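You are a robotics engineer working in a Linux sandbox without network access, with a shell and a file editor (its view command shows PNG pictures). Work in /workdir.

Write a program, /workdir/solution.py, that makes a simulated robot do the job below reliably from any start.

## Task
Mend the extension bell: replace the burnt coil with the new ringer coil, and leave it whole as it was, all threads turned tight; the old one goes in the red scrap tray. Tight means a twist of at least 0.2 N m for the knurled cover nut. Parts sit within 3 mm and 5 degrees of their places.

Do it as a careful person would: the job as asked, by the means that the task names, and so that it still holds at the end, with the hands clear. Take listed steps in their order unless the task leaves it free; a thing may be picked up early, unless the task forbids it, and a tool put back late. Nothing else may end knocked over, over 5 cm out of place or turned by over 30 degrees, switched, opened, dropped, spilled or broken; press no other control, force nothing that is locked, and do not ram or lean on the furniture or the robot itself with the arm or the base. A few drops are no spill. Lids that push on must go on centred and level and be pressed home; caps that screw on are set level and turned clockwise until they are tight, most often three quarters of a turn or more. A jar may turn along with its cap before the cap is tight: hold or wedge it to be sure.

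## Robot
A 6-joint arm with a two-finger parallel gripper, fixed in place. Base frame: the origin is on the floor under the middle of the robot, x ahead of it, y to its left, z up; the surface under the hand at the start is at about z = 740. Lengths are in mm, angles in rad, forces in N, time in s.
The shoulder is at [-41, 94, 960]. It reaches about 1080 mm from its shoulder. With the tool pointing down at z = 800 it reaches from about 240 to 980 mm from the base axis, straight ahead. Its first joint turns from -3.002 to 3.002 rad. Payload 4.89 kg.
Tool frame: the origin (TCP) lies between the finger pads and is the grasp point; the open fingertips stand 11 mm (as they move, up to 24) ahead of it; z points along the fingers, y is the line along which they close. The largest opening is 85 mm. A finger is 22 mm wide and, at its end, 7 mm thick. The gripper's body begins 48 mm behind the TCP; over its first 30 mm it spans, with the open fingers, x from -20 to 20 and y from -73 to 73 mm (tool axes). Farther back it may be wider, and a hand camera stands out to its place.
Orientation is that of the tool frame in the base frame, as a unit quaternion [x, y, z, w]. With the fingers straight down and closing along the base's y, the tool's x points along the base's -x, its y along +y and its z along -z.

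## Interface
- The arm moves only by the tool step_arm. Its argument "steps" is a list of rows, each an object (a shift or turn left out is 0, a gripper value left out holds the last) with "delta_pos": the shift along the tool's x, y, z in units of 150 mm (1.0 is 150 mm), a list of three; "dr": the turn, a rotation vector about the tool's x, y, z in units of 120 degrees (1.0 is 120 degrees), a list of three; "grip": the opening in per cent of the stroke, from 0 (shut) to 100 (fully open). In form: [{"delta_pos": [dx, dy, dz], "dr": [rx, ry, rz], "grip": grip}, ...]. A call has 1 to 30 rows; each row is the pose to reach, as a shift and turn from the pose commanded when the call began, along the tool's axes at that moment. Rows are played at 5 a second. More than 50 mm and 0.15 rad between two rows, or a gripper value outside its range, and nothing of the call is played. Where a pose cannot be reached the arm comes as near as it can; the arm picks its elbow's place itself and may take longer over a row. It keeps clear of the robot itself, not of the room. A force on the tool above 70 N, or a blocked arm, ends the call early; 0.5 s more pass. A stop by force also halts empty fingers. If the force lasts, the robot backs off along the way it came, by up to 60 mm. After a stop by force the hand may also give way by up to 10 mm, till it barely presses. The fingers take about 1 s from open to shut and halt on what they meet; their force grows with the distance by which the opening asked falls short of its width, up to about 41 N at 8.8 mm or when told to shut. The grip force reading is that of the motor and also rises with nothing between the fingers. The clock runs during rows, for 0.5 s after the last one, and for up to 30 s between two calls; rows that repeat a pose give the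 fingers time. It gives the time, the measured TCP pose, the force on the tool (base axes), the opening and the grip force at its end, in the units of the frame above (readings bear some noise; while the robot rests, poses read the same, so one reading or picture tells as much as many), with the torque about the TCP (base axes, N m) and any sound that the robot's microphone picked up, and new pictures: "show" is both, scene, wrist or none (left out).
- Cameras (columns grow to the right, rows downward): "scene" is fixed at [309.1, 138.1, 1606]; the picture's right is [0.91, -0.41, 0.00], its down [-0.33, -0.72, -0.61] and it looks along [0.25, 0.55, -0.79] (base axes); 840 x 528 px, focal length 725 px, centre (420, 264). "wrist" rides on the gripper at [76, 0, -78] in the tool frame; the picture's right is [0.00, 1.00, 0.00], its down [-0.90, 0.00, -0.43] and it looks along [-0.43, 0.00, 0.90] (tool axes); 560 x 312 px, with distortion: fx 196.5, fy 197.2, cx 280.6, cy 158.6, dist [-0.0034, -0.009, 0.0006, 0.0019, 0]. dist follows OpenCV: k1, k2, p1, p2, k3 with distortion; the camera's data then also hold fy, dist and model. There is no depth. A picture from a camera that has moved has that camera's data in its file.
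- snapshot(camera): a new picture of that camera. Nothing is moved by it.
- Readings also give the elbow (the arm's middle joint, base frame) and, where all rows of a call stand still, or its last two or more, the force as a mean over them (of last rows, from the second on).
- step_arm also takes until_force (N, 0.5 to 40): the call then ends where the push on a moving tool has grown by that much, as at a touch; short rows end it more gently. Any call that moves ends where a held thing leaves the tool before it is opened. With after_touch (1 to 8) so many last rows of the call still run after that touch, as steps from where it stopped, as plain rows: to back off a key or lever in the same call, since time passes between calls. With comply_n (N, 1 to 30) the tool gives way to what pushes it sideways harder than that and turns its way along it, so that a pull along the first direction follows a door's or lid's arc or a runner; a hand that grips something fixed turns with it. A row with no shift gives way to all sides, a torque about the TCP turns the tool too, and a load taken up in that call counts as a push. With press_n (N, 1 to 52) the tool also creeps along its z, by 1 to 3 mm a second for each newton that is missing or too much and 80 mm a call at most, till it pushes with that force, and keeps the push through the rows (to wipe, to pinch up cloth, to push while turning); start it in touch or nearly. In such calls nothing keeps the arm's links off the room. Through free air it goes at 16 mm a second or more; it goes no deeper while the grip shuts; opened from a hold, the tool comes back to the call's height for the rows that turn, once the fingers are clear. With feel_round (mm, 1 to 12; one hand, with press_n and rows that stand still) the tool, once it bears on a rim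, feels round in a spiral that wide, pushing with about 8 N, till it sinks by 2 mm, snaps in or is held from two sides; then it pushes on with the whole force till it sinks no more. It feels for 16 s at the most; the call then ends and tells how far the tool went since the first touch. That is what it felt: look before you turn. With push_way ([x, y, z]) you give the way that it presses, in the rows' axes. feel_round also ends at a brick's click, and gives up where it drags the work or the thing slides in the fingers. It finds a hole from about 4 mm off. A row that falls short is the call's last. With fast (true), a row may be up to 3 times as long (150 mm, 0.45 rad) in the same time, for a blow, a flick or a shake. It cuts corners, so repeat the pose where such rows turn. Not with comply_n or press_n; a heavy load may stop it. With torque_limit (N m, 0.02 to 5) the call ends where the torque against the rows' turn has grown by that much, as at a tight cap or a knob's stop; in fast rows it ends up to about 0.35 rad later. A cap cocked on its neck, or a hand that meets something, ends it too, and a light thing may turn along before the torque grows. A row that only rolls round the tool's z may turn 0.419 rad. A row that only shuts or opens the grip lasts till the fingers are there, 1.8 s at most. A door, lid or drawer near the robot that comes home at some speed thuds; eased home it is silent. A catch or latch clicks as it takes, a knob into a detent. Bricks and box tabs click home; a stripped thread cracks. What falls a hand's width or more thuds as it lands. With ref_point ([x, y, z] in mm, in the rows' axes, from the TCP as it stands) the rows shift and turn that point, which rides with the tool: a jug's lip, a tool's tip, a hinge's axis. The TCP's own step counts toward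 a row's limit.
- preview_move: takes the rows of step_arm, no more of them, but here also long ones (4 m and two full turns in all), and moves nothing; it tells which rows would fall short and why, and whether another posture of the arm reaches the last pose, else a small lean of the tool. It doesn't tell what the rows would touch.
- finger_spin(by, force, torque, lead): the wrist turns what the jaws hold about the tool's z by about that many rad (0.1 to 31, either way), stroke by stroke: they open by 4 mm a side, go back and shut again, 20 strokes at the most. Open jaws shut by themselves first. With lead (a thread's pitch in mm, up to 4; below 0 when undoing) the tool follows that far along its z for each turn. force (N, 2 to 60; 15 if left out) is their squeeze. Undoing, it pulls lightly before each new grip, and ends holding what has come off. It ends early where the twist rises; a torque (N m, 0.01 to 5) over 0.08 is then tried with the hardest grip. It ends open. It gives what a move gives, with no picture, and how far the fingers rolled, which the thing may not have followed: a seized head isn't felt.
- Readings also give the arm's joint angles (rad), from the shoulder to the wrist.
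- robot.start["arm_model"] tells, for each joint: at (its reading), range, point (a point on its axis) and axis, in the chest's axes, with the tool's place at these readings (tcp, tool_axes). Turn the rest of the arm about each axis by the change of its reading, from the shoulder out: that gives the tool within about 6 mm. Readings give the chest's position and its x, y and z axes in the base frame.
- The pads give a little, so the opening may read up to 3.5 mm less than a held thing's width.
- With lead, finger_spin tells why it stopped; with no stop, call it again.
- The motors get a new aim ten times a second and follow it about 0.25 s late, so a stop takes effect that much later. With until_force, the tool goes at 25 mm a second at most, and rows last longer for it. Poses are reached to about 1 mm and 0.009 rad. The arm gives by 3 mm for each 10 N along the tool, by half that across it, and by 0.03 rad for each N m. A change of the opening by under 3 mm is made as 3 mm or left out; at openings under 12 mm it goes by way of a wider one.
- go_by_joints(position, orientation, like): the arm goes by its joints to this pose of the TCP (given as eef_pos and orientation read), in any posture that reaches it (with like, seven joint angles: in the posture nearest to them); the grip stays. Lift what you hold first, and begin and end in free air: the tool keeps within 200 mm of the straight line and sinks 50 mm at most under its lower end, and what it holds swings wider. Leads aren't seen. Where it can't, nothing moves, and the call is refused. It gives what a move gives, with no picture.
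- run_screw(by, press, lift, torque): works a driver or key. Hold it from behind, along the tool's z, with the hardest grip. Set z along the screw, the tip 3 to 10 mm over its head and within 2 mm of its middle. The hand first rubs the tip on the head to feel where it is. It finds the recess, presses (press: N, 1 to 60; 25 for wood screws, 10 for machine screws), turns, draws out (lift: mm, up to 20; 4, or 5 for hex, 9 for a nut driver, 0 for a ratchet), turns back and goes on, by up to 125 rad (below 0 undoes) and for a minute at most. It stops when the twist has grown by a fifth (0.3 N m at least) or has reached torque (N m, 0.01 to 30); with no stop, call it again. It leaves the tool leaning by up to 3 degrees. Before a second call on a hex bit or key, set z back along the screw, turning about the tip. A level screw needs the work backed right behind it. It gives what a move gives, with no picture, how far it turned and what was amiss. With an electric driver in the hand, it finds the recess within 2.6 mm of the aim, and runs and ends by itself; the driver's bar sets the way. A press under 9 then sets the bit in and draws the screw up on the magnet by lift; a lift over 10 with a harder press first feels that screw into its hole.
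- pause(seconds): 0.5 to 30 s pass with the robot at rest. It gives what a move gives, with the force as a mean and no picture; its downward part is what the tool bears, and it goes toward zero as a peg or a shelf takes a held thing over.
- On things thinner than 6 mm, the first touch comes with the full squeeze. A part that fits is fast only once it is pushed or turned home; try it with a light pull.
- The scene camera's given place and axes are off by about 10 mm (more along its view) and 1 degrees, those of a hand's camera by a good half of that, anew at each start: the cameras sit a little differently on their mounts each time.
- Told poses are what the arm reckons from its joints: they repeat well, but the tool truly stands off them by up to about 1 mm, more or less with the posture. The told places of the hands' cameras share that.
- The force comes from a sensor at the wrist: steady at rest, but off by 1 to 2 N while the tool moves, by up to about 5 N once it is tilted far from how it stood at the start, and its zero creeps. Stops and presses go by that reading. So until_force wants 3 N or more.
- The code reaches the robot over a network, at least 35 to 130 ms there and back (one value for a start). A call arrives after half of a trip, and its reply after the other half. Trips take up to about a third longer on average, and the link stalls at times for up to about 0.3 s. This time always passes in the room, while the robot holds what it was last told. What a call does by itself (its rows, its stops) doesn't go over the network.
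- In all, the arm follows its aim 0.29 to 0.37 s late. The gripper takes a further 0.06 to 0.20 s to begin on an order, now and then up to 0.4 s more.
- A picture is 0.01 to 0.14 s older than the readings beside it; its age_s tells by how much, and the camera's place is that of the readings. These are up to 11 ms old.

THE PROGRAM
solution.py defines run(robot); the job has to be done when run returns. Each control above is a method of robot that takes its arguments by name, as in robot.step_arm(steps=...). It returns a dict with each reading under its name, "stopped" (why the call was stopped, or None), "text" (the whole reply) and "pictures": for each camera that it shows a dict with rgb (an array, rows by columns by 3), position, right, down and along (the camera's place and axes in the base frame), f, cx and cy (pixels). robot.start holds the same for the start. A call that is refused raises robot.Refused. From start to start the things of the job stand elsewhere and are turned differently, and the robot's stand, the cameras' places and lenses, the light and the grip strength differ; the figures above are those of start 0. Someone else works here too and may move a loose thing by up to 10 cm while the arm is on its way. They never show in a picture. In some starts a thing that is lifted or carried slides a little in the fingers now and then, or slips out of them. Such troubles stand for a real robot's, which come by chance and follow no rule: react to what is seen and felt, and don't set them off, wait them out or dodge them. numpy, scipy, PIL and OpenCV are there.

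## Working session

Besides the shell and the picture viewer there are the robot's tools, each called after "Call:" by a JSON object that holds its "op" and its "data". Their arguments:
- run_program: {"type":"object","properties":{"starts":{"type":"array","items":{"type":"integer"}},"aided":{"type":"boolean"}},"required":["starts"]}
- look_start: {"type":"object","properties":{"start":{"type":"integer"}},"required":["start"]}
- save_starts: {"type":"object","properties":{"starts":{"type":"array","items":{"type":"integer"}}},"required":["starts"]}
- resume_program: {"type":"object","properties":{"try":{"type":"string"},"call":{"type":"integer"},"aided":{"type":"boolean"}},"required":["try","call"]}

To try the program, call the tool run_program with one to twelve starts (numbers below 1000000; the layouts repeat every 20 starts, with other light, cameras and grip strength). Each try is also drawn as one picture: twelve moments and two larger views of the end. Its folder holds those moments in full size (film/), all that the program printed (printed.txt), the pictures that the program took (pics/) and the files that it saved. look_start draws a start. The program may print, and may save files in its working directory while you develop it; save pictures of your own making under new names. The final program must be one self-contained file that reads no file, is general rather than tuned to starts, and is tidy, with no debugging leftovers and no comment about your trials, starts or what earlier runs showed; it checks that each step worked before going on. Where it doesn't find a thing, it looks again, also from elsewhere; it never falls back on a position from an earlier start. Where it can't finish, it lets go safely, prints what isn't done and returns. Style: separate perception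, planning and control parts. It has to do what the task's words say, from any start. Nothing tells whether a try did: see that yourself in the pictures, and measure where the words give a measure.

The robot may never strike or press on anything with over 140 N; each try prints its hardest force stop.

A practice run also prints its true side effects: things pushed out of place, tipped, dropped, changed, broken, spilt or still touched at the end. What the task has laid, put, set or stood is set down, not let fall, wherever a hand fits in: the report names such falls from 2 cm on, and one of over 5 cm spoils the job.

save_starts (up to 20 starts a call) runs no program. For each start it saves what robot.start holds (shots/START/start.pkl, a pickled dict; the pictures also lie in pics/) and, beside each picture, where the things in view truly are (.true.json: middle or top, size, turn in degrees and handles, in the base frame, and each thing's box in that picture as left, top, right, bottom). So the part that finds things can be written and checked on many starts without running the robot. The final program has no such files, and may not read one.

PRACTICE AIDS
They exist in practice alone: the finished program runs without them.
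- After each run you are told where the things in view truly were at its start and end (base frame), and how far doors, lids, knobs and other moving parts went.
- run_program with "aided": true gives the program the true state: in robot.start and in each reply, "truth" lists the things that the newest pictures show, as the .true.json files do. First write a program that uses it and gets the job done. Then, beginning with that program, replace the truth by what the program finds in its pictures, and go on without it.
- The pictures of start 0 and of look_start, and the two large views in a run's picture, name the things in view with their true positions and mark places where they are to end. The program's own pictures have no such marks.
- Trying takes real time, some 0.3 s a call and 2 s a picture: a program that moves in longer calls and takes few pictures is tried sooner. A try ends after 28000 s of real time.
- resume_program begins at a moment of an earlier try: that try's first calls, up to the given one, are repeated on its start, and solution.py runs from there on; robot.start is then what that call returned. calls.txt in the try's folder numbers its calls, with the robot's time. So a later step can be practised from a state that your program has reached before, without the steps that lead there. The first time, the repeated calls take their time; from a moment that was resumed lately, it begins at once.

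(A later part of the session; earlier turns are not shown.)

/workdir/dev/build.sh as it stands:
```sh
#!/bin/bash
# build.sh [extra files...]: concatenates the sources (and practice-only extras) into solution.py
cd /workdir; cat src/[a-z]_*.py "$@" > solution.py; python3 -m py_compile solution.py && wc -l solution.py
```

```bash
cd /workdir; sed -n 1,380p src/e_control.py
```

```text
# ----------------------------------------------------------------------------------------------
# Control
# ----------------------------------------------------------------------------------------------

class Slipped(Trouble):
    """The held thing has left the fingers."""


class Arm:
    """Moves the tool to poses in the base frame, and watches the grip on what it holds."""

    def __init__(self, robot, kinematics):
        self.robot, self.moving = robot, kinematics.moving
        self.held_width = None
        self._read(robot.start)
        self.aim = self.pose

    def _read(self, reply):
        self.pose = make_pose(reply["eef_pos"], Rotation.from_quat(reply["orientation"]).as_matrix())
        self.joints = np.array(reply["joint angles"])[self.moving]
        self.opening = reply["gripper_width"]
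        self.force, self.torque = np.array(reply["force"]), np.array(reply["ft_torque"])

    @property
    def roll(self):
        return self.joints[Kinematics.ROLL]

    def _call(self, control, **arguments):
        try:
            return control(**arguments)
        except self.robot.Refused as refusal:
            raise Trouble(f"the robot refused: {refusal}") from refusal

    def _row(self, pose, opening):
        change = difference(np.eye(4), inverse(self.aim) @ pose)
        row = {"delta_pos": (change[:3] / 150).tolist(), "dr": (change[3:] / math.radians(120)).tolist()}
        return row if opening is None else {**row, "grip": min(100.0, opening / 0.85)}

    def play(self, poses, opening=None, **options):
        """Runs through the poses, one a row. Returns whether a stop that was asked for ended the move."""
        for first in range(0, len(poses), 30):
            batch = poses[first:first + 30]
            reply = self._call(self.robot.step_arm, steps=[self._row(pose, opening) for pose in batch], **options)
            self._read(reply)
            error = difference(batch[-1], self.pose)
            arrived = not reply["stopped"] and np.linalg.norm(error[:3]) < 6 and np.linalg.norm(error[3:]) < 0.06
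            # Rows are relative, so in free air the aim is kept from drifting off the measured pose.
            drift = 0.25 * error * (np.linalg.norm(self.force) < 2.5)
            self.aim = nudged(batch[-1], drift) if arrived and "press_n" not in options else self.pose
            if self.held_width and (self.opening < self.held_width - 4 or "left the tool" in (reply["stopped"] or "")):
                self.held_width = None
                raise Slipped("it slipped out of the fingers")
            if reply["stopped"] and options:
                return True
            if not arrived and "press_n" not in options:
                raise Trouble(f"a move fell short ({reply['stopped'] or 'no stop'})")
        return False

    def _line(self, goal, step):
        change = difference(self.aim, goal)
        count = math.ceil(max(np.linalg.norm(change[:3]) / step, np.linalg.norm(change[3:]) / 0.13, 1))
        return list(nudged(self.aim, np.arange(1, count + 1)[:, None] / count * change))

    def move(self, goal, opening=None):
        self.play(self._line(goal, 25) + [goal], opening)

    def feel(self, goal, force=4.0):
        """Moves slowly toward the goal. Returns whether it met something on the way."""
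        start, way = self.aim, difference(self.aim, goal)
        if not self.play(self._line(goal, 3), until_force=force):
            return False
        share = (origin(self.pose) - origin(start)) @ way[:3] / (way[:3] @ way[:3] + 1e-6)
        self.aim = nudged(start, np.clip(share, 0, 1) * way)
        return True

    def feel_for_hole(self):
        self.play([self.aim] * 3, press_n=8, feel_round=3, push_way=(-self.aim[2, :3]).tolist())

    def spin(self, to, advance=0.0, step=0.4, **options):
        """Rolls the tool until the last joint stands at an angle, and advances it along its axis."""
        angle, start = to - self.roll, self.aim
        count = max(1, math.ceil(abs(angle) / step))
        share = np.arange(1, count + 1)[:, None] / count
        poses = start @ make_pose(share * advance * Z, turn(share * angle * Z))
        per_call = int(3.0 / step)
        return any(self.play(list(poses[i:i + per_call]), **options) for i in range(0, count, per_call))

    def grip(self, width):
        """Shuts the fingers hard. Returns whether they hold something of that width."""
        self.play([self.aim], 0)
        self.held_width = self.opening if -3.5 < self.opening - width < 2.5 else None
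        return self.held_width is not None

    def open(self, opening):
        self.held_width = None
        self.play([self.aim], opening)

    def picture(self, camera):
        return self._call(self.robot.snapshot, camera=camera)["pictures"][camera]


class Hand:
    """The arm with what it carries, moving clear of the things on the table."""

    def __init__(self, arm, site, planner):
        self.arm, self.site, self.planner = arm, site, planner
        self.part = self.in_hand = self.as_taken = self.up = self.release_opening = None

    def points(self, opening=None):
        points = hand_points(self.arm.opening, opening or self.arm.opening)
        if self.part:
            points = np.vstack([points, place(self.in_hand, surface_points(self.part.shape))])
        return points

    @property
    def headroom(self):
        """The clearance kept on the way. A load may slide down by as much as the fingers have of it."""
        return self.part.bite + 3 if self.part else 15

    def above(self, tool):
        """The pose raised until the hand and its load are clear to move sideways."""
        clearance = self.planner.clearance(self.planner.terrain(self.part, 12), tool, self.points())
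        return shifted(tool, max(0, self.headroom - clearance) * Z)

    def travel(self, goal, opening=None):
        arm = self.arm
        poses = self.planner.route(arm.aim, arm.joints, goal, self.points(opening), self.part, self.headroom - 0.5)
        if distance(poses[0], arm.aim) > 2:
            arm.move(poses[0])
        arm.play(list(poses[1:]) + [poses[-1]], opening)
        if distance(poses[-1], goal) > 0.5:
            arm.move(goal)

    def hold(self, part, pose, grasp):
        """Notes that the fingers have shut on the part, which lay at that pose."""
        self.part, self.up, self.release_opening = part, grasp.up, grasp.opening
        part.doubted = part.failed = ()
        self.in_hand = self.as_taken = inverse(self.arm.pose) @ pose
        self.in_hand[1, 3] = 0

    def let_go(self):
        """Notes where the part was when it left the fingers."""
        part, self.part = self.part, None
        part.pose = self.arm.pose @ self.in_hand
        return part


class Scout:
    """Takes the camera to where it can see a thing, and keeps the site up to date."""

    def __init__(self, hand):
        self.hand, self.arm, self.site, self.planner = hand, hand.arm, hand.site, hand.planner
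        self.mount = Mount()

    def _hide_fingers(self, view, tool, opening):
        for block in finger_blocks(opening):
            view.hide(place(tool, block))
        return view

    def look(self):
        return self._hide_fingers(View(self.arm.picture("wrist"), self.mount), self.arm.pose, self.arm.opening)

    def look_from(self, target, stations):
        """Views of the target from stations: roll, height and offset in the tool's x and y."""
        views = []
        for roll, height, offset in stations:
            viewpoint = self.planner.viewpoint(target, roll, height, offset, self.hand.part)
            if viewpoint is not None:
                self.hand.travel(viewpoint, None if self.hand.part else 85)
                views.append(self.look())
                self._hide_load(views[-1])
        return views

    def look_round(self, target, height, offset=0):
        rolls = sorted((-2.0, 0.0, 2.0), key=lambda roll: roll * self.arm.roll)
        return self.look_from(target, [(roll, height, (offset, 0)) for roll in rolls])

    def _hide_load(self, view):
        if self.hand.part:
            view.hide(place(self.arm.pose @ self.hand.in_hand, self.hand.part.shape.corners), 4)

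    def _places_about(self, centre):
        """The centre, then places ever farther round it that are over the table."""
        places = np.vstack([circle(170, 6, centre), circle(330, 10, centre)])
        on_table = self.site.read(self.site.widened(self.site.bare, 40), places) > 0
        return [centre] + list(places[on_table])

    def _bell_hints(self):
        """Places where the bell may stand: as seen from afar, then all along the table."""
        if self.site.bell is not None:
            yield origin(self.site.bell)
        views = [View(self.arm.picture("scene"), Mount()), self.look()]
        sightings = [seek_pattern(BELL_PATTERN, [view], (500, 0), 1000) for view in views]
        for pose, mark in sorted(sightings, key=lambda sighting: -sighting[1]):
            if mark > 0.4:
                yield origin(pose)
        for bearing in (0, 0.45, 0.9, 1.35, -0.45, -0.9, -1.35):
            yield np.array([650 * math.cos(bearing), 650 * math.sin(bearing), TABLE])

    def _sight_bell(self, height):
        sides = (-140, 140) if self.hand.part else (0,)  # a load hides what is straight below
        for hint in self._bell_hints():
            views = self.look_from(hint, [(0.0, height, (0, side)) for side in sides])
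            if views:
                pose, mark = seek_pattern(BELL_PATTERN, views, hint, 300)
                if mark > 0.6:
                    return pose, views
        raise GiveUp("the bell was not found")

    def survey(self):
        """Finds the bell, calibrates the camera on it and maps the table. Returns the views."""
        for _ in range(3):
            self.mount.error = np.eye(4)
            bell, wide = self._sight_bell(240)
            self.site.bell, centre = bell, origin(bell)
            wide += self.look_from(centre, [(-1.05, 240, (0, 0))])
            close = self.look_from(centre, [(roll, 135, (-25, side)) for roll in (-2.1, 0, 2.1) for side in (-45, 45)])
            wide += self.look_from(centre, [(1.05, 240, (0, 0))])
            self.site.bell = calibrate(seek_pattern(BELL_PATTERN, wide + close, centre, 40)[0], wide + close)
            if all(outline_support(self.site.bell, [view]) >= 12 for view in wide + close):
                self.site.survey(wide + close)
                return wide + close
        raise GiveUp("the bell could not be measured")

    def track_bell(self, views):
        """Corrects the bell's pose from views of it. Returns whether it is still about where it was."""
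        bell, support = follow_plate(self.site.bell, views)
        if support <= 8 * len(views) or outline_mismatch(bell, views) > 0.3:
            return False
        self.site.bell = bell
        return True

    def find_bell_again(self):
        self.site.bell, views = self._sight_bell(200)
        views += self.look_round(origin(self.site.bell), 150)
        self.site.bell, support = follow_plate(self.site.bell, views)
        if support <= 8 * len(views):
            raise Trouble("the bell could not be measured")

    def sight_tray(self, views, centre, reach):
        """Notes the tray's pose, if the views show it near the centre. Returns whether they do."""
        pose, mark = seek_pattern(TRAY_PATTERN, views, centre, reach) if views else (None, 0)
        if mark > 0.75:
            self.site.tray = pose
        return mark > 0.75

    def find_tray(self, views=()):
        centre = origin(self.site.bell if self.site.tray is None else self.site.tray)
        if not self.sight_tray(views, centre, 500) and not any(
                self.sight_tray(self.look_round(spot, 220), spot, 300) for spot in self._places_about(centre)):
            raise GiveUp("the scrap tray was not found")

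    def find_new_coil(self, views):
        """The new coil as a part; it is still lost if the views do not show it."""
        pose, mark = seek_standing(COIL, views, self.site.open_table(500))
        coil = Part("new coil", COIL, STUD + 32 * Z, bite=20, pose=self.site.bell, lost=True)
        if mark > RECOGNISED:
            coil.pose, coil.lost = pose, False
        self.site.parts.append(coil)
        return coil

    def tell_coils_apart(self):
        """Finds out which of the two fitted coils is the burnt one, and returns it as a part."""
        views = self.look_round(origin(self.site.bell @ make_pose(STUD)), 115)
        if not self.track_bell(views):
            self.find_bell_again()
            raise Trouble("the bell has been moved")
        seats = np.array([STUD + side * CORE_SPACING * X + 32 * Z for side in (-1, 1)])
        burnt, sound = (score(shape, self.site.bell @ make_pose(seats), views) for shape in (BURNT_COIL, COIL))
        side = int(np.argmax(burnt - sound))
        if burnt[side] < max(sound[side], 0.4) or sound[1 - side] < burnt[1 - side]:
            self.find_bell_again()
            raise Trouble("no burnt coil is to be seen")
        coil = Part("burnt coil", BURNT_COIL, seats[side], bite=20)
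        self.site.parts += [coil, Part("sound coil", COIL, seats[1 - side], bite=20)]
        return coil

    def _seek(self, part, views, centre, reach, ruled_out=()):
        site = self.site
        for view in views:
            site.veil(view, part)
        guesses = [shifted(site.seat_of(part), rise * Z) for rise in range(0, 32, 4)] + [site.pose_of(part)]
        plausibility = site.plausibility(part, list(ruled_out))
        return seek(part.shape, views, site.supports(centre, reach, part), guesses, plausibility)

    def _look_closely(self, part, pose, far_views):
        """The pose and the score of a part that seemed to lie at this pose."""
        site, last = self.site, self.site.pose_of(part)
        part.pose, part.lost = pose, False
        try:
            views = self.look_round(origin(pose), pose[2, 3] - TABLE + 80, 30) or far_views
        finally:
            part.pose, part.lost = last, True
        pose, mark = self._seek(part, views, origin(pose), 25)
        pose = settled(part.shape, pose, views, site.support_under(pose, part))
        pose = right_way_up(part.shape, pose, views + far_views * (part is site.cover))
        return pose if pose[:3, 0] @ last[:3, 0] > 0 else half_turned(pose), mark

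    def _check_surroundings(self, spot, views):
        """Finds the bell and the cover anew if the views do not show them where they were."""
        cover = self.site.cover
        if distance(make_pose(spot), self.site.bell) < 130 and not self.track_bell(views):
            self.find_bell_again()
        if cover.pose is not None and not cover.lost:
            clear = [view for view in views if not is_hidden(COVER, cover.pose, view)]
            if len(clear) > 1 and locate(COVER, cover.pose, clear, SEATED)[1] < RECOGNISED - 0.15:
                cover.lost = True
                self.hunt(cover)

    def hunt(self, part):
        """Searches for a lost part, however it lies, and makes sure of it from close by. The longer
        the search has gone on, the less clear a sighting will do."""
        examined, best, best_mark = [], None, 0.0
        for count, spot in enumerate(self._places_about(origin(self.site.pose_of(part)))):
            views = self.look_round(spot, 155)
            self._check_surroundings(spot, views)
            for _ in range(3 if views else 0):
                seeming, mark = self._seek(part, views, spot, 170, examined)
                if mark < max(RECOGNISED - 0.12, best_mark - 0.15):
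                    break
                examined.append(origin(seeming))
                pose, mark = self._look_closely(part, seeming, views)
                if mark > best_mark:
                    best, best_mark = pose, mark
                if mark > RECOGNISED + 0.15:
                    break
            if best_mark > RECOGNISED + 0.08 - 0.02 * count:
                break
        if best_mark < RECOGNISED - 0.1:
            raise GiveUp(f"the {part.name} was not found")
        self.site.put(part, best)

    def _look_at(self, part):
        """A view for checking on the part."""
        view = self.look()
        if self.site.rise_of(part) is None:
            self.site.veil(view, part)
        return view

    def confirm(self, part):
        """The part's pose as seen from here. Raises Trouble if it is not where it should be."""
        view, on_pins = self._look_at(part), self.site.rise_of(part) is not None
        if on_pins:
            self.track_bell([view])
        expected = self.site.pose_of(part)
        if is_hidden(part.shape, expected, view):
            return expected
        (pose, mark), (off, off_mark) = (locate(part.shape, expected, [view], leeway) for leeway in (SEATED, RESTING))
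        if off_mark > mark + 0.08 or on_pins and off_mark > mark and distance(off, expected) < distance(pose, expected):
            pose, mark = off, off_mark
        if mark < RECOGNISED - (0.1 if view.pose[2, 2] < -0.7 else 0.2) or on_pins and distance(pose, expected) > 3.5:
            raise Trouble(f"the {part.name} is not where it was")
        if not on_pins and mark > RECOGNISED - 0.05:
            part.pose = pose
        return self.site.pose_of(part)

    def between_fingers(self, part, expected):
        """Whether the part may still be at that pose, now that the fingers are round it."""
        view = self._look_at(part)
        return is_hidden(part.shape, expected, view) or locate(part.shape, expected, [view], SEATED)[1] > 0.3

    def check_load(self):
        """Measures how the part sits in the fingers. Returns the view with the part left out."""
        hand, view, tool = self.hand, self.look(), self.arm.pose
        (pose, mark), (slid, slid_mark) = (locate(hand.part.shape, tool @ hand.as_taken, [view], leeway, tool[:3, :3])
                                           for leeway in (HELD, SLID))
        if slid_mark > mark + 0.08:
            pose, mark = slid, slid_mark
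        if mark > RECOGNISED - 0.05:
            hand.in_hand = inverse(tool) @ pose
        self._hide_load(view)
        return view


class Fitter:
    """Takes, sets down, fits and screws the parts, and checks each of these."""
    PITCH = 1.0          # of the stud's thread
    FREE_RISE = 6.0      # how far above its seat the nut leaves the thread
    ROLL_LIMIT = 2.85
    TIGHT, WELL_TIGHT = 0.24, 0.33
```

```bash
cd /workdir; sed -n 381,760p src/e_control.py
```

```text
    def __init__(self, hand, scout):
        self.hand, self.scout = hand, scout
        self.arm, self.site, self.planner = hand.arm, hand.site, hand.planner

    def take(self, part, upright=True):
        """Gets the part into the fingers from straight above, moving or righting it first if need be."""
        for _ in range(6):
            if part.lost:
                self.scout.hunt(part)
            try:
                if self._take_or_improve(part, upright):
                    return
            except Slipped:
                raise
            except Trouble:
                if not self.hand.part:
                    part.lost = True
                    part.doubted += (origin(self.site.pose_of(part)),)
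                raise
        raise Trouble(f"the {part.name} could not be righted")

    def _take_or_improve(self, part, upright):
        """Takes the part and returns True, or else leaves it lying better than before."""
        rise = self.site.rise_of(part)
        stubborn = rise is None and len(part.failed) > 1
        grasp = None if stubborn else self.planner.square_grasp(part, upright=upright)
        if grasp is not None:
            self._grasp(part, grasp)
            if part is self.site.nut and rise is not None:
                self._unscrew(rise)
            self._lift()
            return True
        plan = None if stubborn else self.planner.regrasp(part)
        if plan is None:
            self._drag(part)
        else:
            grasp, goal, up = plan
            self._grasp(part, grasp)
            self._lift()
            self.hand.up = up
            self._set_down(goal)
            # It may have rolled or toppled since.
            part.lost = abs(part.pose[2, 2]) < 0.7 or up @ grasp.up < 0.99
        return False

    def _drag(self, part):
        """Draws a part that cannot be taken into the open, under the shut fingertips."""
        arm = self.arm
        part.failed = ()
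        tool, shift = self.planner.dragging(part)
        self.hand.travel(backed(tool, 15), 0)
        part.lost = True
        touched = arm.feel(shifted(tool, -extent(part.shape, part.pose, Z) * Z))
        if touched:
            arm.move(shifted(arm.aim, -1.2 * Z))
            arm.feel(shifted(arm.aim, shift), 8)
        arm.move(backed(arm.aim, 40))
        if not touched:
            raise Trouble(f"the {part.name} is not where it was")

    def _grasp(self, part, grasp):
        arm, hand = self.arm, self.hand
        hand.travel(backed(self.site.pose_of(part) @ inverse(grasp.in_hand), 45), grasp.opening)
        pose = self.scout.confirm(part)
        tool = pose @ inverse(grasp.in_hand)
        arm.move(backed(tool, 34))
        try:
            if arm.feel(tool, 5):
                if distance(arm.pose, tool) > 2.5:
                    raise Trouble(f"the fingers met something on their way to the {part.name}")
                arm.move(backed(arm.pose, 1.5))
            if not self.scout.between_fingers(part, pose):
                raise Trouble(f"the {part.name} has been moved")
            if not arm.grip(grasp.width):
                raise Trouble(f"the fingers missed the {part.name}")
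        except Trouble:
            part.failed += (tool,)
            arm.open(grasp.opening)
            arm.move(backed(arm.aim, 45))
            raise
        hand.hold(part, pose, grasp)

    def _lift(self):
        start = self.arm.aim
        if self.arm.feel(self.hand.above(shifted(start, 6 * Z)), 12):
            self.arm.feel(start)
            self._release().lost = True
            raise Trouble("the part is caught")

    def _release(self):
        part = self.hand.let_go()
        self.arm.open(self.hand.release_opening)
        self.arm.move(backed(self.arm.aim, 45))
        return part

    def _set_down(self, goal, support=0.0):
        """Lowers the held part until it bears, or as far as the fingers allow, and lets go of it."""
        arm, hand = self.arm, self.hand
        hovers = lowest(hand.part.shape, goal @ hand.in_hand) > TABLE + support + 1.5
        hand.travel(hand.above(shifted(goal, 14 * Z)))
        bears = arm.feel(goal if hovers else shifted(goal, -8 * Z))
        if not (bears or hovers) or arm.pose[2, 3] > goal[2, 3] + 18:
            arm.move(hand.above(shifted(arm.aim, 15 * Z)))
            raise Trouble(f"the {hand.part.name} does not bear where it should")
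        part = self._release()
        part.pose = at_rest(part.shape, part.pose, TABLE + support)

    def _set_down_on(self, points, support=0.0):
        hand = self.hand
        goal = next(self.planner.set_downs(hand.part, hand.in_hand, hand.up, hand.release_opening,
                                           [point + support * Z for point in points], heading_of(self.arm.aim)), None)
        if goal is None:
            raise Trouble(f"there is no place for the {hand.part.name}")
        self._set_down(goal, support)

    def park(self):
        """Sets what is held on the bare table close by."""
        part = self.hand.part
        self._set_down_on(self.planner.free_spots(part, origin(self.arm.pose), max(part.shape.size) / 2 + 32))

    def take_off(self, part):
        self.take(part)
        self.park()

    def in_tray(self, part):
        middle = place(inverse(self.site.tray), [origin(self.site.pose_of(part))])[0]
        return bool(np.all(np.abs(middle) < (48, 38, 24)))

    def scrap(self, part):
        site, hand = self.site, self.hand
        if part.lost:
            self.scout.hunt(part)
            if self.in_tray(part) and self.planner.square_grasp(part, upright=False) is None:
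                return
        self.take(part, upright=False)
        for _ in range(3):
            middle = origin(site.tray)
            standing = set_down_pose(part.shape, hand.in_hand, hand.up, self._easy_heading(middle), middle)
            hand.travel(hand.above(standing))
            if self.scout.sight_tray([self.scout.check_load()], middle, 30):
                break
            self.scout.find_tray()
        self._set_down_on([origin(site.tray)], TRAY_FLOOR)
        part.lost = True  # until it has been seen there
        self.scout.confirm(part)
        if not self.in_tray(part):
            raise Trouble(f"the {part.name} is not in the tray")
        part.lost = False

    def _easy_heading(self, point):
        """The tool's heading, or the nearest one that leaves the last joint well within its range."""
        middle = self.planner.kinematics.bearing(point) + math.pi
        return middle + np.clip(wrapped(heading_of(self.arm.aim) - middle), -1.5, 1.5)

    def _lower_onto_pins(self, seated, rise):
        """Lowers the held part until it stands that far above its seat. Returns whether it got there."""
        arm, site = self.arm, self.site

        def offset():
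            return origin(arm.pose @ self.hand.in_hand) - origin(site.seat_of(self.hand.part))

        goal, slack = shifted(seated, (rise - 5) * Z), 3 if rise else 4.5
        arm.move(self.hand.above(seated))
        arm.feel(goal)
        for _ in range(2):
            if offset()[2] < rise + slack:
                break
            arm.feel_for_hole()
            arm.feel(shifted(arm.aim, (goal[2, 3] - arm.aim[2, 3]) * Z))
            if offset()[2] < rise + slack:
                site.bell = shifted(site.bell, offset() * (1, 1, 0))  # feeling round may drag the bell
        return offset()[2] < rise + slack

    def _insert(self, part, rise=0.0):
        """Takes the held part over its pins, lines it up by sight and lowers it onto them."""
        hand = self.hand
        half_turn = self.planner.fitting_turn(part, hand.in_hand)

        def seated():
            return self.planner.fitting_pose(part, hand.in_hand, heading_of(self.site.bell) + half_turn)

        for _ in range(3):
            hand.travel(hand.above(seated()))
            if not self.scout.track_bell([self.scout.check_load()]):
                self.scout.find_bell_again()
                hand.travel(hand.above(seated()))
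            if abs(hand.in_hand[0, 3]) > 10 or abs(hand.in_hand[2, 2]) < math.cos(0.25):
                raise Trouble(f"the {part.name} sits badly in the fingers")
            if self._lower_onto_pins(seated(), rise):
                return
            self._lift()
        raise Trouble(f"the {part.name} does not go on")

    def _check_seated(self, part, views):
        """The part counts as fitted if the views show it on its seat, and else as lost."""
        self.scout.track_bell(views)
        seat = self.site.seat_of(part)
        pose, mark = locate(part.shape, seat, views, SEATED if len(views) < 2 else (2, 2, 2, *SEATED[3:]))
        change = difference(seat, pose)
        part.pose = None
        if mark < RECOGNISED or np.linalg.norm(change[:3]) > 2.5 or abs(change[5]) > math.radians(4):
            part.lost = True
            raise Trouble(f"the {part.name} does not sit right")

    def fit(self, part):
        if part.lost:
            self.scout.hunt(part)
        if part.pose is not None:
            self.take(part)
            self._insert(part)
            self._release()
            self._check_seated(part, [self.scout.look()])

    def _regrip(self, roll, rise):
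        """Lets go of the nut, rolls the hand to an angle of its last joint and takes hold again,
        for a nut that stands that far above its seat. Returns the twist that the free hand reads."""
        arm, nut = self.arm, self.site.nut
        height = rise + NUT.size[2] / 2 - nut.bite + fingertip(NUT.size[0])
        arm.open(self.hand.release_opening)
        arm.move(make_pose(origin(self.site.seat_of(nut)) + height * Z, swing(arm.aim[:3, 2], -Z) @ arm.aim[:3, :3]))
        arm.spin(roll)
        idle = arm.torque[2]
        if not arm.grip(NUT.size[0]):
            raise Slipped("the fingers missed the nut")
        return idle

    def _comes_up(self):
        """Whether what is held follows a light pull."""
        start, height = self.arm.aim, self.arm.pose[2, 3]
        self.arm.move(shifted(start, 3 * Z))
        if self.arm.pose[2, 3] > height + 1.5:
            return True
        self.arm.move(start)
        return False

    def _unscrew(self, rise):
        """Turns the held nut, which stands that far above its seat, until it is free of the thread."""
        for _ in range(16):
            turns = (self.arm.roll + self.ROLL_LIMIT) / (2 * math.pi)
            lead = np.clip(self.FREE_RISE + 0.7 - rise, 0, turns * self.PITCH)
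            self.arm.spin(-self.ROLL_LIMIT, -lead)
            rise += lead
            if rise > self.FREE_RISE - 0.5 and self._comes_up():
                return
            self._regrip(self.ROLL_LIMIT, rise)
        self._release().lost = True
        raise Trouble("the nut does not come off")

    def _tighten(self):
        """Turns the nut on in small steps. Returns the greatest twist that it bore."""
        idle, twist = self._regrip(min(self.arm.roll, 1.5), 0.0), 0.0
        for _ in range(9):
            self.arm.spin(self.arm.roll + 0.1, step=0.05)
            twist = max(twist, self.arm.torque[2] - idle)
            if twist > self.WELL_TIGHT:
                break
        return twist

    def screw_on(self, nut):
        arm = self.arm
        self.take(nut)
        self._insert(nut, self.FREE_RISE)
        lead = self.ROLL_LIMIT / math.pi * self.PITCH
        twist = 0.0
        for stroke in range(14):
            self._regrip(-self.ROLL_LIMIT, max(self.FREE_RISE - stroke * lead, lead))
            arm.move(shifted(arm.aim, -1.0 * Z))
            if arm.spin(self.ROLL_LIMIT, lead, step=0.2, torque_limit=0.12):
                twist = self._tighten()
                if twist > self.TIGHT:
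                    break
        self._release()
        self._check_seated(nut, self.scout.look_round(origin(self.site.seat_of(nut)), 135))
        if twist <= self.TIGHT:
            nut.lost = True
            raise Trouble("the nut does not get tight")
        print(f"The nut is tight at {twist:.2f} N m.")

    def recover(self):
        """After a trouble: the hand is empty and clear of the things, and what it held is looked at afresh."""
        part = self.hand.part
        if part and self.arm.held_width is None:
            self.hand.let_go().lost = True
            self.arm.open(min(self.arm.opening + 10, self.hand.release_opening))  # they may have shut on a pin
        elif part:
            self.park()
            part.lost = True
        if distance(self.hand.above(self.arm.aim), self.arm.aim) > 1:
            self.arm.move(backed(self.arm.aim, 30))

    def withdraw(self):
        """Leaves the hand empty, high above the table."""
        for _ in range(3):
            try:
                if self.hand.part:
                    self.recover()
                break
            except Trouble as trouble:
                print(f"Setting down: {trouble}.")
        if self.hand.part:
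            self.arm.feel(shifted(self.arm.aim, (TABLE - self.arm.aim[2, 3]) * Z))
            self._release()
        viewpoint = self.planner.viewpoint(origin(self.arm.aim), 0.0, 230)
        if viewpoint is not None:
            self.hand.travel(viewpoint, 85)


# ----------------------------------------------------------------------------------------------
# The job
# ----------------------------------------------------------------------------------------------

def persevere(fitter, step, *arguments):
    """Carries out a step, with a fresh start after each trouble."""
    for attempt in range(12):
        try:
            if attempt:
                fitter.recover()
            return step(*arguments)
        except Trouble as trouble:
            print(f"Trouble: {trouble}.")
    raise GiveUp("a step failed time after time")


def mend(site, scout, fitter):
    """Does the job, and yields after each of STAGES."""
    views = persevere(fitter, scout.survey)
    persevere(fitter, scout.find_tray, views)
    new_coil = scout.find_new_coil(views)
    if new_coil.lost:
        persevere(fitter, scout.hunt, new_coil)
    site.survey(views)
    yield
    for part in (site.nut, site.cover, site.yoke):
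        persevere(fitter, fitter.take_off, part)
        yield
    burnt_coil = persevere(fitter, scout.tell_coils_apart)
    persevere(fitter, fitter.scrap, burnt_coil)
    yield
    new_coil.seat = burnt_coil.seat
    for part in (new_coil, site.yoke, site.cover):
        persevere(fitter, fitter.fit, part)
        yield
    persevere(fitter, fitter.screw_on, site.nut)
    yield


STAGES = ("find the things", "take off the nut", "take off the cover", "take off the yoke", "scrap the burnt coil",
          "fit the new coil", "fit the yoke", "fit the cover", "screw the nut tight")


def run(robot):
    site, kinematics = Site(), Kinematics(robot.start)
    hand = Hand(Arm(robot, kinematics), site, Planner(site, kinematics))
    scout = Scout(hand)
    fitter = Fitter(hand, scout)
    done = 0
    try:
        for _ in mend(site, scout, fitter):
            done += 1
        print("The bell is mended.")
    except Exception as reason:  # whatever it is, the hand still has to let go safely
        print(f"Stopped: {reason}. Not done: {', '.join(STAGES[done:])}.")
    try:
        fitter.withdraw()
    except Trouble as trouble:
        print(f"The hand could not be withdrawn: {trouble}.")
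```

```bash
cd /workdir; dev/build.sh dev/rec.py; cat dev/rec.py | head -80
```

```text
2193 solution.py


# ---- practice-only recorder and tracer ----
import pickle as _pk, time as _tm, traceback as _tb
_LOG=[]; _TR=[]; _DEPTH=[0]; _PR=print; _OBJ={}
def _now():
    return f"c{len(_LOG)-1:4d} t{next((l[2]['t'] for l in _LOG[::-1] if 't' in l[2]),0):6.1f} "
def print(*a):
    _TR.append(_now()+'  '*_DEPTH[0]+'PRINT '+' '.join(map(str,a))); _PR(_now(),*a)
def _fmt(x):
    if isinstance(x,np.ndarray) and x.shape==(4,4):
        return f"<{x[0,3]:.1f} {x[1,3]:.1f} {x[2,3]:.1f} h{math.degrees(heading_of(x)):.1f} t{math.degrees(math.acos(np.clip(x[2,2],-1,1))):.1f}>"
    if isinstance(x,np.ndarray): return str(np.round(x,2)) if x.size<8 else f'[{x.shape}]'
    if isinstance(x,Part): return x.name
    if isinstance(x,Shape): return x.material+str(int(x.size[0]))
    if isinstance(x,Grasp): return f'G(w{x.width:.0f} o{x.opening:.0f} c{x.cost:.2f} {_fmt(x.in_hand)} up{_fmt(x.up)})'
    if isinstance(x,View): return f'v{getattr(x,"_n","")}'
    if isinstance(x,dict): return 'bell' if x is BELL_PATTERN else 'tray' if x is TRAY_PATTERN else '{}'
    if isinstance(x,(tuple,list)): return '('+','.join(map(_fmt,x))+')' if len(x)<10 else f'({len(x)})'
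    if isinstance(x,(float,np.floating)): return f'{x:.2f}'
    if isinstance(x,(int,bool,str,np.bool_,np.integer)) or x is None: return str(x)
    return ''
def _trace(owner,name,leaf=False,nargs=9):
    f=owner[name] if isinstance(owner,dict) else getattr(owner,name)
    def g(*a,**k):
        head=_now()+'  '*_DEPTH[0]+name+' '+' '.join(map(_fmt,a[:nargs])); i=len(_TR); _TR.append(head); _DEPTH[0]+=1; t0=_tm.process_time()
        try: r=f(*a,**k)
        except Exception as e:
            _TR[i]+=f' !! {type(e).__name__} {e}'; raise
        finally: _DEPTH[0]-=1
        dt=_tm.process_time()-t0
        if name in('locate','seek'): _OBJ.setdefault('found',[]).append((_fmt(a[0]),r[0],r[1],[v._n for v in a[2 if name=='locate' else 1]]))
        _TR[i]+=(' -> '+_fmt(r) if r is not None else '')+(f' [{dt:.1f}s]' if dt>1.5 and leaf else ''); return r
    if isinstance(owner,dict): owner[name]=g
    else: setattr(owner,name,g)
for _n in('locate',): _trace(globals(),_n,True,3)
for _n in('seek',): _trace(globals(),_n,True,2)
for _n in('seek_pattern','seek_standing','calibrate','right_way_up','settled'): _trace(globals(),_n,True)
for _n in('square_grasp','regrasp','fitting_turn','dragging'): _trace(Planner,_n,True)
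for _n in('_look_closely','survey','track_bell','find_bell_again','find_tray','tell_coils_apart','hunt','confirm','check_load'): _trace(Scout,_n)
for _n in [n for n in vars(Fitter) if callable(getattr(Fitter,n)) and n not in('__init__','_easy_heading','in_tray','_set_down_on')]: _trace(Fitter,_n)
for _n in('feel','feel_for_hole','grip'): _trace(Arm,_n)
_vi=View.__init__
def _vinit(s,*a):
    _vi(s,*a); s._n=len(_LOG)-1
View.__init__=_vinit
_ss=Scout._seek
def _sseek(s,part,views,centre,reach,ro=()):
    import copy
    _OBJ.setdefault('seeks',[]).append(dict(name=part.name,views=[v._n for v in views],centre=centre,reach=reach,bell=s.site.bell,tray=s.site.tray,parts=[(p.name,p.seat,p.pose,p.lost,p.doubted) for p in s.site.parts]))
    return _ss(s,part,views,centre,reach,ro)
Scout._seek=_sseek
_si=Scout.__init__
def _sinit(s,*a):
    _si(s,*a); _OBJ['scout']=s
Scout.__init__=_sinit
class _Rec:
    def __init__(s,robot):
        s._r=robot; s.start=robot.start; s.Refused=robot.Refused; _LOG.append(('start',{},robot.start))
    def __getattr__(s,name):
        f=getattr(s._r,name)
        def g(**kw):
            if '_meddle' in globals(): return _meddle(s._r,name,kw)
            rep=f(**kw); _LOG.append((name,kw,rep)); return rep
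        return g
_run=run
def run(robot):
    try: _run(_Rec(robot))
    except Exception:
        _TR.append(_tb.format_exc()); _PR(_tb.format_exc()[-900:])
    finally:
        open('log.pkl','wb').write(_pk.dumps(_LOG)); open('trace.txt','w').write('\n'.join(_TR)+'\n')
        sc=_OBJ['scout']; open('state.pkl','wb').write(_pk.dumps(dict(seeks=_OBJ.get('seeks',[]),drops=_OBJ.get('drops',[]),found=_OBJ.get('found',[]),mount=sc.mount.error,bell=sc.site.bell,tray=sc.site.tray,foreign=sc.site.foreign.astype(np.uint16),bare=sc.site.bare,corner=sc.site.corner)))
```

Call:
{"op": "run_program", "data": {"starts": [512,513,514,515,516,517,518,519,520,521,522,523]}}

```text
start 512: the program ran to its end; ended at 524 s after 277 calls; force stops 0; side effects: none; picture: runs/032_start512/film.png
truly, at the start (base frame, mm): bell base middle [446.0, 492.0, 777.0], turned -51.0 degrees; ringer coil middle [675.0, 474.0, 756.0], turned 72.0 degrees; coil cover middle [414.0, 467.0, 777.0], turned -51.0 degrees; knurled cover nut middle [414.0, 467.0, 810.0], turned -51.0 degrees; red scrap tray top [635.0, 235.0, 744.0], turned -93.0 degrees; case cover middle [585.0, -30.0, 778.0], turned -88.0 degrees; scrap tray middle [635.0, 235.0, 752.0], turned -93.0 degrees; distribution case middle [580.0, -285.0, 789.0], turned -90.0 degrees
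truly, at the end (base frame, mm): bell base middle [446.0, 492.0, 777.0], turned -51.0 degrees; coil cover middle [414.0, 467.0, 777.0], turned -51.0 degrees; knurled cover nut middle [414.0, 467.0, 810.0], turned -71.0 degrees; burnt coil middle [635.0, 233.0, 760.0], turned -51.0 degrees; red scrap tray top [635.0, 235.0, 744.0], turned -93.0 degrees; scrap tray middle [635.0, 235.0, 752.0], turned -93.0 degrees
c 276 t 519.0  The nut is tight at 0.38 N m.
c 276 t 519.0  The bell is mended.

start 513: the program ran to its end; ended at 544 s after 290 calls; force stops 0; side effects: none; picture: runs/032_start513/film.png
truly, at the start (base frame, mm): bell base middle [567.0, 620.0, 777.0], turned -44.0 degrees; ringer coil middle [570.0, 811.0, 756.0], turned -107.0 degrees; coil cover middle [538.0, 591.0, 777.0], turned -44.0 degrees; knurled cover nut middle [538.0, 591.0, 810.0], turned -44.0 degrees; red scrap tray top [735.0, 335.0, 744.0], turned -93.0 degrees; scrap tray middle [735.0, 335.0, 752.0], turned -93.0 degrees; case cover middle [685.0, 70.0, 778.0], turned -88.0 degrees
truly, at the end (base frame, mm): bell base middle [567.0, 620.0, 777.0], turned -44.0 degrees; coil cover middle [539.0, 591.0, 777.0], turned -44.0 degrees; knurled cover nut middle [538.0, 591.0, 810.0], turned 139.0 degrees; burnt coil middle [734.0, 336.0, 760.0], turned -43.0 degrees; red scrap tray top [735.0, 335.0, 744.0], turned -93.0 degrees; scrap tray middle [735.0, 335.0, 752.0], turned -93.0 degrees; bell leaflet middle [926.0, 526.0, 873.0], turned -92.0 degrees
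c 289 t 538.6  The nut is tight at 0.36 N m.
c 289 t 538.6  The bell is mended.

start 514: the program ran to its end; ended at 487 s after 277 calls; force stops 0; side effects: none; picture: runs/032_start514/film.png
truly, at the start (base frame, mm): bell base middle [521.0, 458.0, 777.0], turned -125.0 degrees; ringer coil middle [362.0, 663.0, 756.0], turned -30.0 degrees; coil cover middle [487.0, 482.0, 777.0], turned -125.0 degrees; knurled cover nut middle [487.0, 482.0, 810.0], turned -125.0 degrees; red scrap tray top [635.0, 235.0, 744.0], turned -93.0 degrees; scrap tray middle [635.0, 235.0, 752.0], turned -93.0 degrees; case cover middle [585.0, -30.0, 778.0], turned -88.0 degrees
truly, at the end (base frame, mm): bell base middle [521.0, 458.0, 777.0], turned -125.0 degrees; coil cover middle [487.0, 482.0, 777.0], turned -125.0 degrees; knurled cover nut middle [487.0, 482.0, 810.0], turned -123.0 degrees; burnt coil middle [636.0, 236.0, 760.0], turned -125.0 degrees; red scrap tray top [635.0, 235.0, 744.0], turned -93.0 degrees; bell leaflet middle [806.0, 544.0, 873.0], turned -75.0 degrees; scrap tray middle [635.0, 235.0, 752.0], turned -93.0 degrees
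c 276 t 481.6  The nut is tight at 0.37 N m.
c 276 t 481.6  The bell is mended.

start 515: the program ran to its end; ended at 488 s after 280 calls; force stops 0; side effects: none; picture: runs/032_start515/film.png
truly, at the start (base frame, mm): bell base middle [508.0, 223.0, 777.0], turned -86.0 degrees; ringer coil middle [491.0, 495.0, 756.0], turned 146.0 degrees; coil cover middle [467.0, 220.0, 777.0], turned -86.0 degrees; knurled cover nut middle [467.0, 220.0, 810.0], turned -86.0 degrees; red scrap tray top [735.0, 135.0, 744.0], turned -93.0 degrees; scrap tray middle [735.0, 135.0, 752.0], turned -93.0 degrees; case cover middle [685.0, -130.0, 778.0], turned -88.0 degrees
truly, at the end (base frame, mm): bell base middle [507.0, 223.0, 777.0], turned -86.0 degrees; coil cover middle [467.0, 220.0, 777.0], turned -86.0 degrees; knurled cover nut middle [466.0, 220.0, 810.0], turned -110.0 degrees; burnt coil middle [734.0, 131.0, 760.0], turned -87.0 degrees; red scrap tray top [735.0, 135.0, 744.0], turned -93.0 degrees; scrap tray middle [735.0, 135.0, 752.0], turned -93.0 degrees
c 279 t 483.3  The nut is tight at 0.36 N m.
c 279 t 483.3  The bell is mended.

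start 516: the program ran to its end; ended at 529 s after 285 calls; force stops 0; side effects: none; picture: runs/032_start516/film.png
truly, at the start (base frame, mm): bell base middle [567.0, 500.0, 777.0], turned -130.0 degrees; ringer coil middle [669.0, 704.0, 756.0], turned -23.0 degrees; coil cover middle [535.0, 526.0, 777.0], turned -130.0 degrees; knurled cover nut middle [535.0, 526.0, 810.0], turned -130.0 degrees; red scrap tray top [635.0, 285.0, 744.0], turned -93.0 degrees
truly, at the end (base frame, mm): bell base middle [567.0, 500.0, 777.0], turned -130.0 degrees; coil cover middle [535.0, 527.0, 777.0], turned -130.0 degrees; knurled cover nut middle [535.0, 526.0, 810.0], turned -160.0 degrees; burnt coil middle [635.0, 284.0, 760.0], turned -130.0 degrees; red scrap tray top [635.0, 285.0, 744.0], turned -93.0 degrees; scrap tray middle [635.0, 285.0, 752.0], turned -93.0 degrees; bell leaflet middle [848.0, 613.0, 873.0], turned -82.0 degrees
c 284 t 523.8  The nut is tight at 0.41 N m.
c 284 t 523.8  The bell is mended.

start 517: the program ran to its end; ended at 507 s after 280 calls; force stops 0; side effects: none; picture: runs/032_start517/film.png
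truly, at the start (base frame, mm): bell base middle [420.0, 705.0, 777.0], turned -81.0 degrees; ringer coil middle [555.0, 622.0, 756.0], turned 39.0 degrees; coil cover middle [379.0, 699.0, 777.0], turned -81.0 degrees; knurled cover nut middle [379.0, 699.0, 810.0], turned -81.0 degrees; red scrap tray top [635.0, 435.0, 744.0], turned -93.0 degrees; scrap tray middle [635.0, 435.0, 752.0], turned -93.0 degrees
truly, at the end (base frame, mm): bell base middle [420.0, 705.0, 777.0], turned -81.0 degrees; coil cover middle [380.0, 699.0, 777.0], turned -81.0 degrees; knurled cover nut middle [379.0, 699.0, 810.0], turned -106.0 degrees; burnt coil middle [634.0, 433.0, 760.0], turned -81.0 degrees; red scrap tray top [635.0, 435.0, 744.0], turned -93.0 degrees; scrap tray middle [635.0, 435.0, 752.0], turned -93.0 degrees
c 279 t 501.6  The nut is tight at 0.34 N m.
c 279 t 501.6  The bell is mended.

start 518: the program ran to its end; ended at 561 s after 302 calls; force stops 0; side effects: none; picture: runs/032_start518/film.png
truly, at the start (base frame, mm): bell base middle [630.0, -29.0, 777.0], turned -48.0 degrees; ringer coil middle [641.0, 202.0, 756.0], turned -1.0 degrees; coil cover middle [600.0, -57.0, 777.0], turned -48.0 degrees; knurled cover nut middle [600.0, -57.0, 810.0], turned -48.0 degrees; red scrap tray top [685.0, -315.0, 744.0], turned -93.0 degrees
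truly, at the end (base frame, mm): bell base middle [630.0, -29.0, 777.0], turned -48.0 degrees; coil cover middle [599.0, -56.0, 777.0], turned -48.0 degrees; knurled cover nut middle [599.0, -56.0, 810.0], turned 103.0 degrees; burnt coil middle [685.0, -316.0, 760.0], turned -40.0 degrees; red scrap tray top [685.0, -315.0, 744.0], turned -93.0 degrees; bell leaflet middle [879.0, 39.0, 873.0], turned -93.0 degrees; scrap tray middle [685.0, -315.0, 752.0], turned -93.0 degrees
c 166 t 300.6  Trouble: it slipped out of the fingers.
c 301 t 556.4  The nut is tight at 0.39 N m.
c 301 t 556.4  The bell is mended.

start 519: the program ran to its end; ended at 503 s after 279 calls; force stops 0; side effects: none; picture: runs/032_start519/film.png
truly, at the start (base frame, mm): bell base middle [509.0, -278.0, 777.0], turned -38.0 degrees; ringer coil middle [615.0, -15.0, 756.0], turned -2.0 degrees; coil cover middle [484.0, -311.0, 777.0], turned -38.0 degrees; knurled cover nut middle [484.0, -311.0, 810.0], turned -38.0 degrees; red scrap tray top [785.0, -415.0, 744.0], turned -93.0 degrees
truly, at the end (base frame, mm): bell base middle [509.0, -278.0, 777.0], turned -38.0 degrees; coil cover middle [484.0, -310.0, 777.0], turned -38.0 degrees; knurled cover nut middle [484.0, -311.0, 810.0], turned -91.0 degrees; burnt coil middle [786.0, -415.0, 760.0], turned -38.0 degrees; red scrap tray top [785.0, -415.0, 744.0], turned -93.0 degrees; scrap tray middle [785.0, -415.0, 752.0], turned -93.0 degrees
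c 278 t 498.0  The nut is tight at 0.38 N m.
c 278 t 498.0  The bell is mended.

start 520: the program ran to its end; ended at 517 s after 273 calls; force stops 0; side effects: none; picture: runs/032_start520/film.png
truly, at the start (base frame, mm): bell base middle [584.0, 681.0, 777.0], turned -130.0 degrees; ringer coil middle [405.0, 729.0, 756.0], turned 148.0 degrees; coil cover middle [552.0, 707.0, 777.0], turned -130.0 degrees; knurled cover nut middle [552.0, 707.0, 810.0], turned -130.0 degrees; red scrap tray top [635.0, 435.0, 744.0], turned -93.0 degrees; scrap tray middle [635.0, 435.0, 752.0], turned -93.0 degrees; case cover middle [585.0, 170.0, 778.0], turned -88.0 degrees
truly, at the end (base frame, mm): bell base middle [584.0, 681.0, 777.0], turned -129.0 degrees; coil cover middle [552.0, 707.0, 777.0], turned -129.0 degrees; knurled cover nut middle [552.0, 707.0, 810.0], turned 144.0 degrees; burnt coil middle [634.0, 434.0, 760.0], turned -129.0 degrees; red scrap tray top [635.0, 435.0, 744.0], turned -93.0 degrees; bell leaflet middle [863.0, 638.0, 873.0], turned -91.0 degrees; scrap tray middle [635.0, 435.0, 752.0], turned -93.0 degrees
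c 272 t 512.0  The nut is tight at 0.38 N m.
c 272 t 512.0  The bell is mended.

start 521: the program ran to its end; ended at 497 s after 273 calls; force stops 0; side effects: none; picture: runs/032_start521/film.png
truly, at the start (base frame, mm): bell base middle [467.0, 508.0, 777.0], turned -125.0 degrees; ringer coil middle [727.0, 459.0, 756.0], turned 26.0 degrees; coil cover middle [434.0, 532.0, 777.0], turned -125.0 degrees; knurled cover nut middle [434.0, 532.0, 810.0], turned -125.0 degrees; red scrap tray top [685.0, 335.0, 744.0], turned -93.0 degrees
truly, at the end (base frame, mm): bell base middle [467.0, 509.0, 777.0], turned -125.0 degrees; coil cover middle [433.0, 532.0, 777.0], turned -125.0 degrees; knurled cover nut middle [433.0, 532.0, 810.0], turned -150.0 degrees; burnt coil middle [685.0, 332.0, 760.0], turned -124.0 degrees; red scrap tray top [685.0, 335.0, 744.0], turned -93.0 degrees; scrap tray middle [685.0, 335.0, 752.0], turned -93.0 degrees
c 272 t 492.5  The nut is tight at 0.41 N m.
c 272 t 492.5  The bell is mended.

start 522: the program ran to its end; ended at 523 s after 276 calls; force stops 0; side effects: none; picture: runs/032_start522/film.png
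truly, at the start (base frame, mm): bell base middle [488.0, 512.0, 777.0], turned -89.0 degrees; ringer coil middle [504.0, 668.0, 756.0], turned 22.0 degrees; coil cover middle [447.0, 512.0, 777.0], turned -89.0 degrees; knurled cover nut middle [447.0, 512.0, 810.0], turned -89.0 degrees; red scrap tray top [635.0, 335.0, 744.0], turned -93.0 degrees
truly, at the end (base frame, mm): bell base middle [488.0, 512.0, 777.0], turned -89.0 degrees; coil cover middle [447.0, 511.0, 777.0], turned -89.0 degrees; knurled cover nut middle [447.0, 512.0, 810.0], turned -99.0 degrees; burnt coil middle [634.0, 334.0, 760.0], turned -90.0 degrees; red scrap tray top [635.0, 335.0, 744.0], turned -93.0 degrees; scrap tray middle [635.0, 335.0, 752.0], turned -93.0 degrees; bell leaflet middle [830.0, 669.0, 873.0], turned -75.0 degrees
c 275 t 518.0  The nut is tight at 0.35 N m.
c 275 t 518.0  The bell is mended.

start 523: the program ran to its end; ended at 626 s after 336 calls; force stops 0; side effects: none; picture: runs/032_start523/film.png
truly, at the start (base frame, mm): bell base middle [730.0, 572.0, 777.0], turned -78.0 degrees; ringer coil middle [674.0, 712.0, 756.0], turned 126.0 degrees; coil cover middle [690.0, 563.0, 777.0], turned -78.0 degrees; knurled cover nut middle [690.0, 563.0, 810.0], turned -78.0 degrees; red scrap tray top [735.0, 285.0, 744.0], turned -93.0 degrees; case cover middle [685.0, 20.0, 778.0], turned -88.0 degrees; scrap tray middle [735.0, 285.0, 752.0], turned -93.0 degrees
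truly, at the end (base frame, mm): bell base middle [730.0, 572.0, 777.0], turned -78.0 degrees; coil cover middle [690.0, 564.0, 777.0], turned -78.0 degrees; knurled cover nut middle [690.0, 563.0, 810.0], turned -105.0 degrees; burnt coil middle [735.0, 282.0, 760.0], turned -78.0 degrees; red scrap tray top [735.0, 285.0, 744.0], turned -93.0 degrees; bell leaflet middle [965.0, 572.0, 873.0], turned -95.0 degrees; scrap tray middle [735.0, 285.0, 752.0], turned -93.0 degrees
c 178 t 311.5  Trouble: it slipped out of the fingers.
c 194 t 351.0  Trouble: the yoke bar is not where it was.
c 220 t 406.5  Trouble: the yoke bar does not sit right.
c 335 t 621.4  The nut is tight at 0.36 N m.
c 335 t 621.4  The bell is mended.
```

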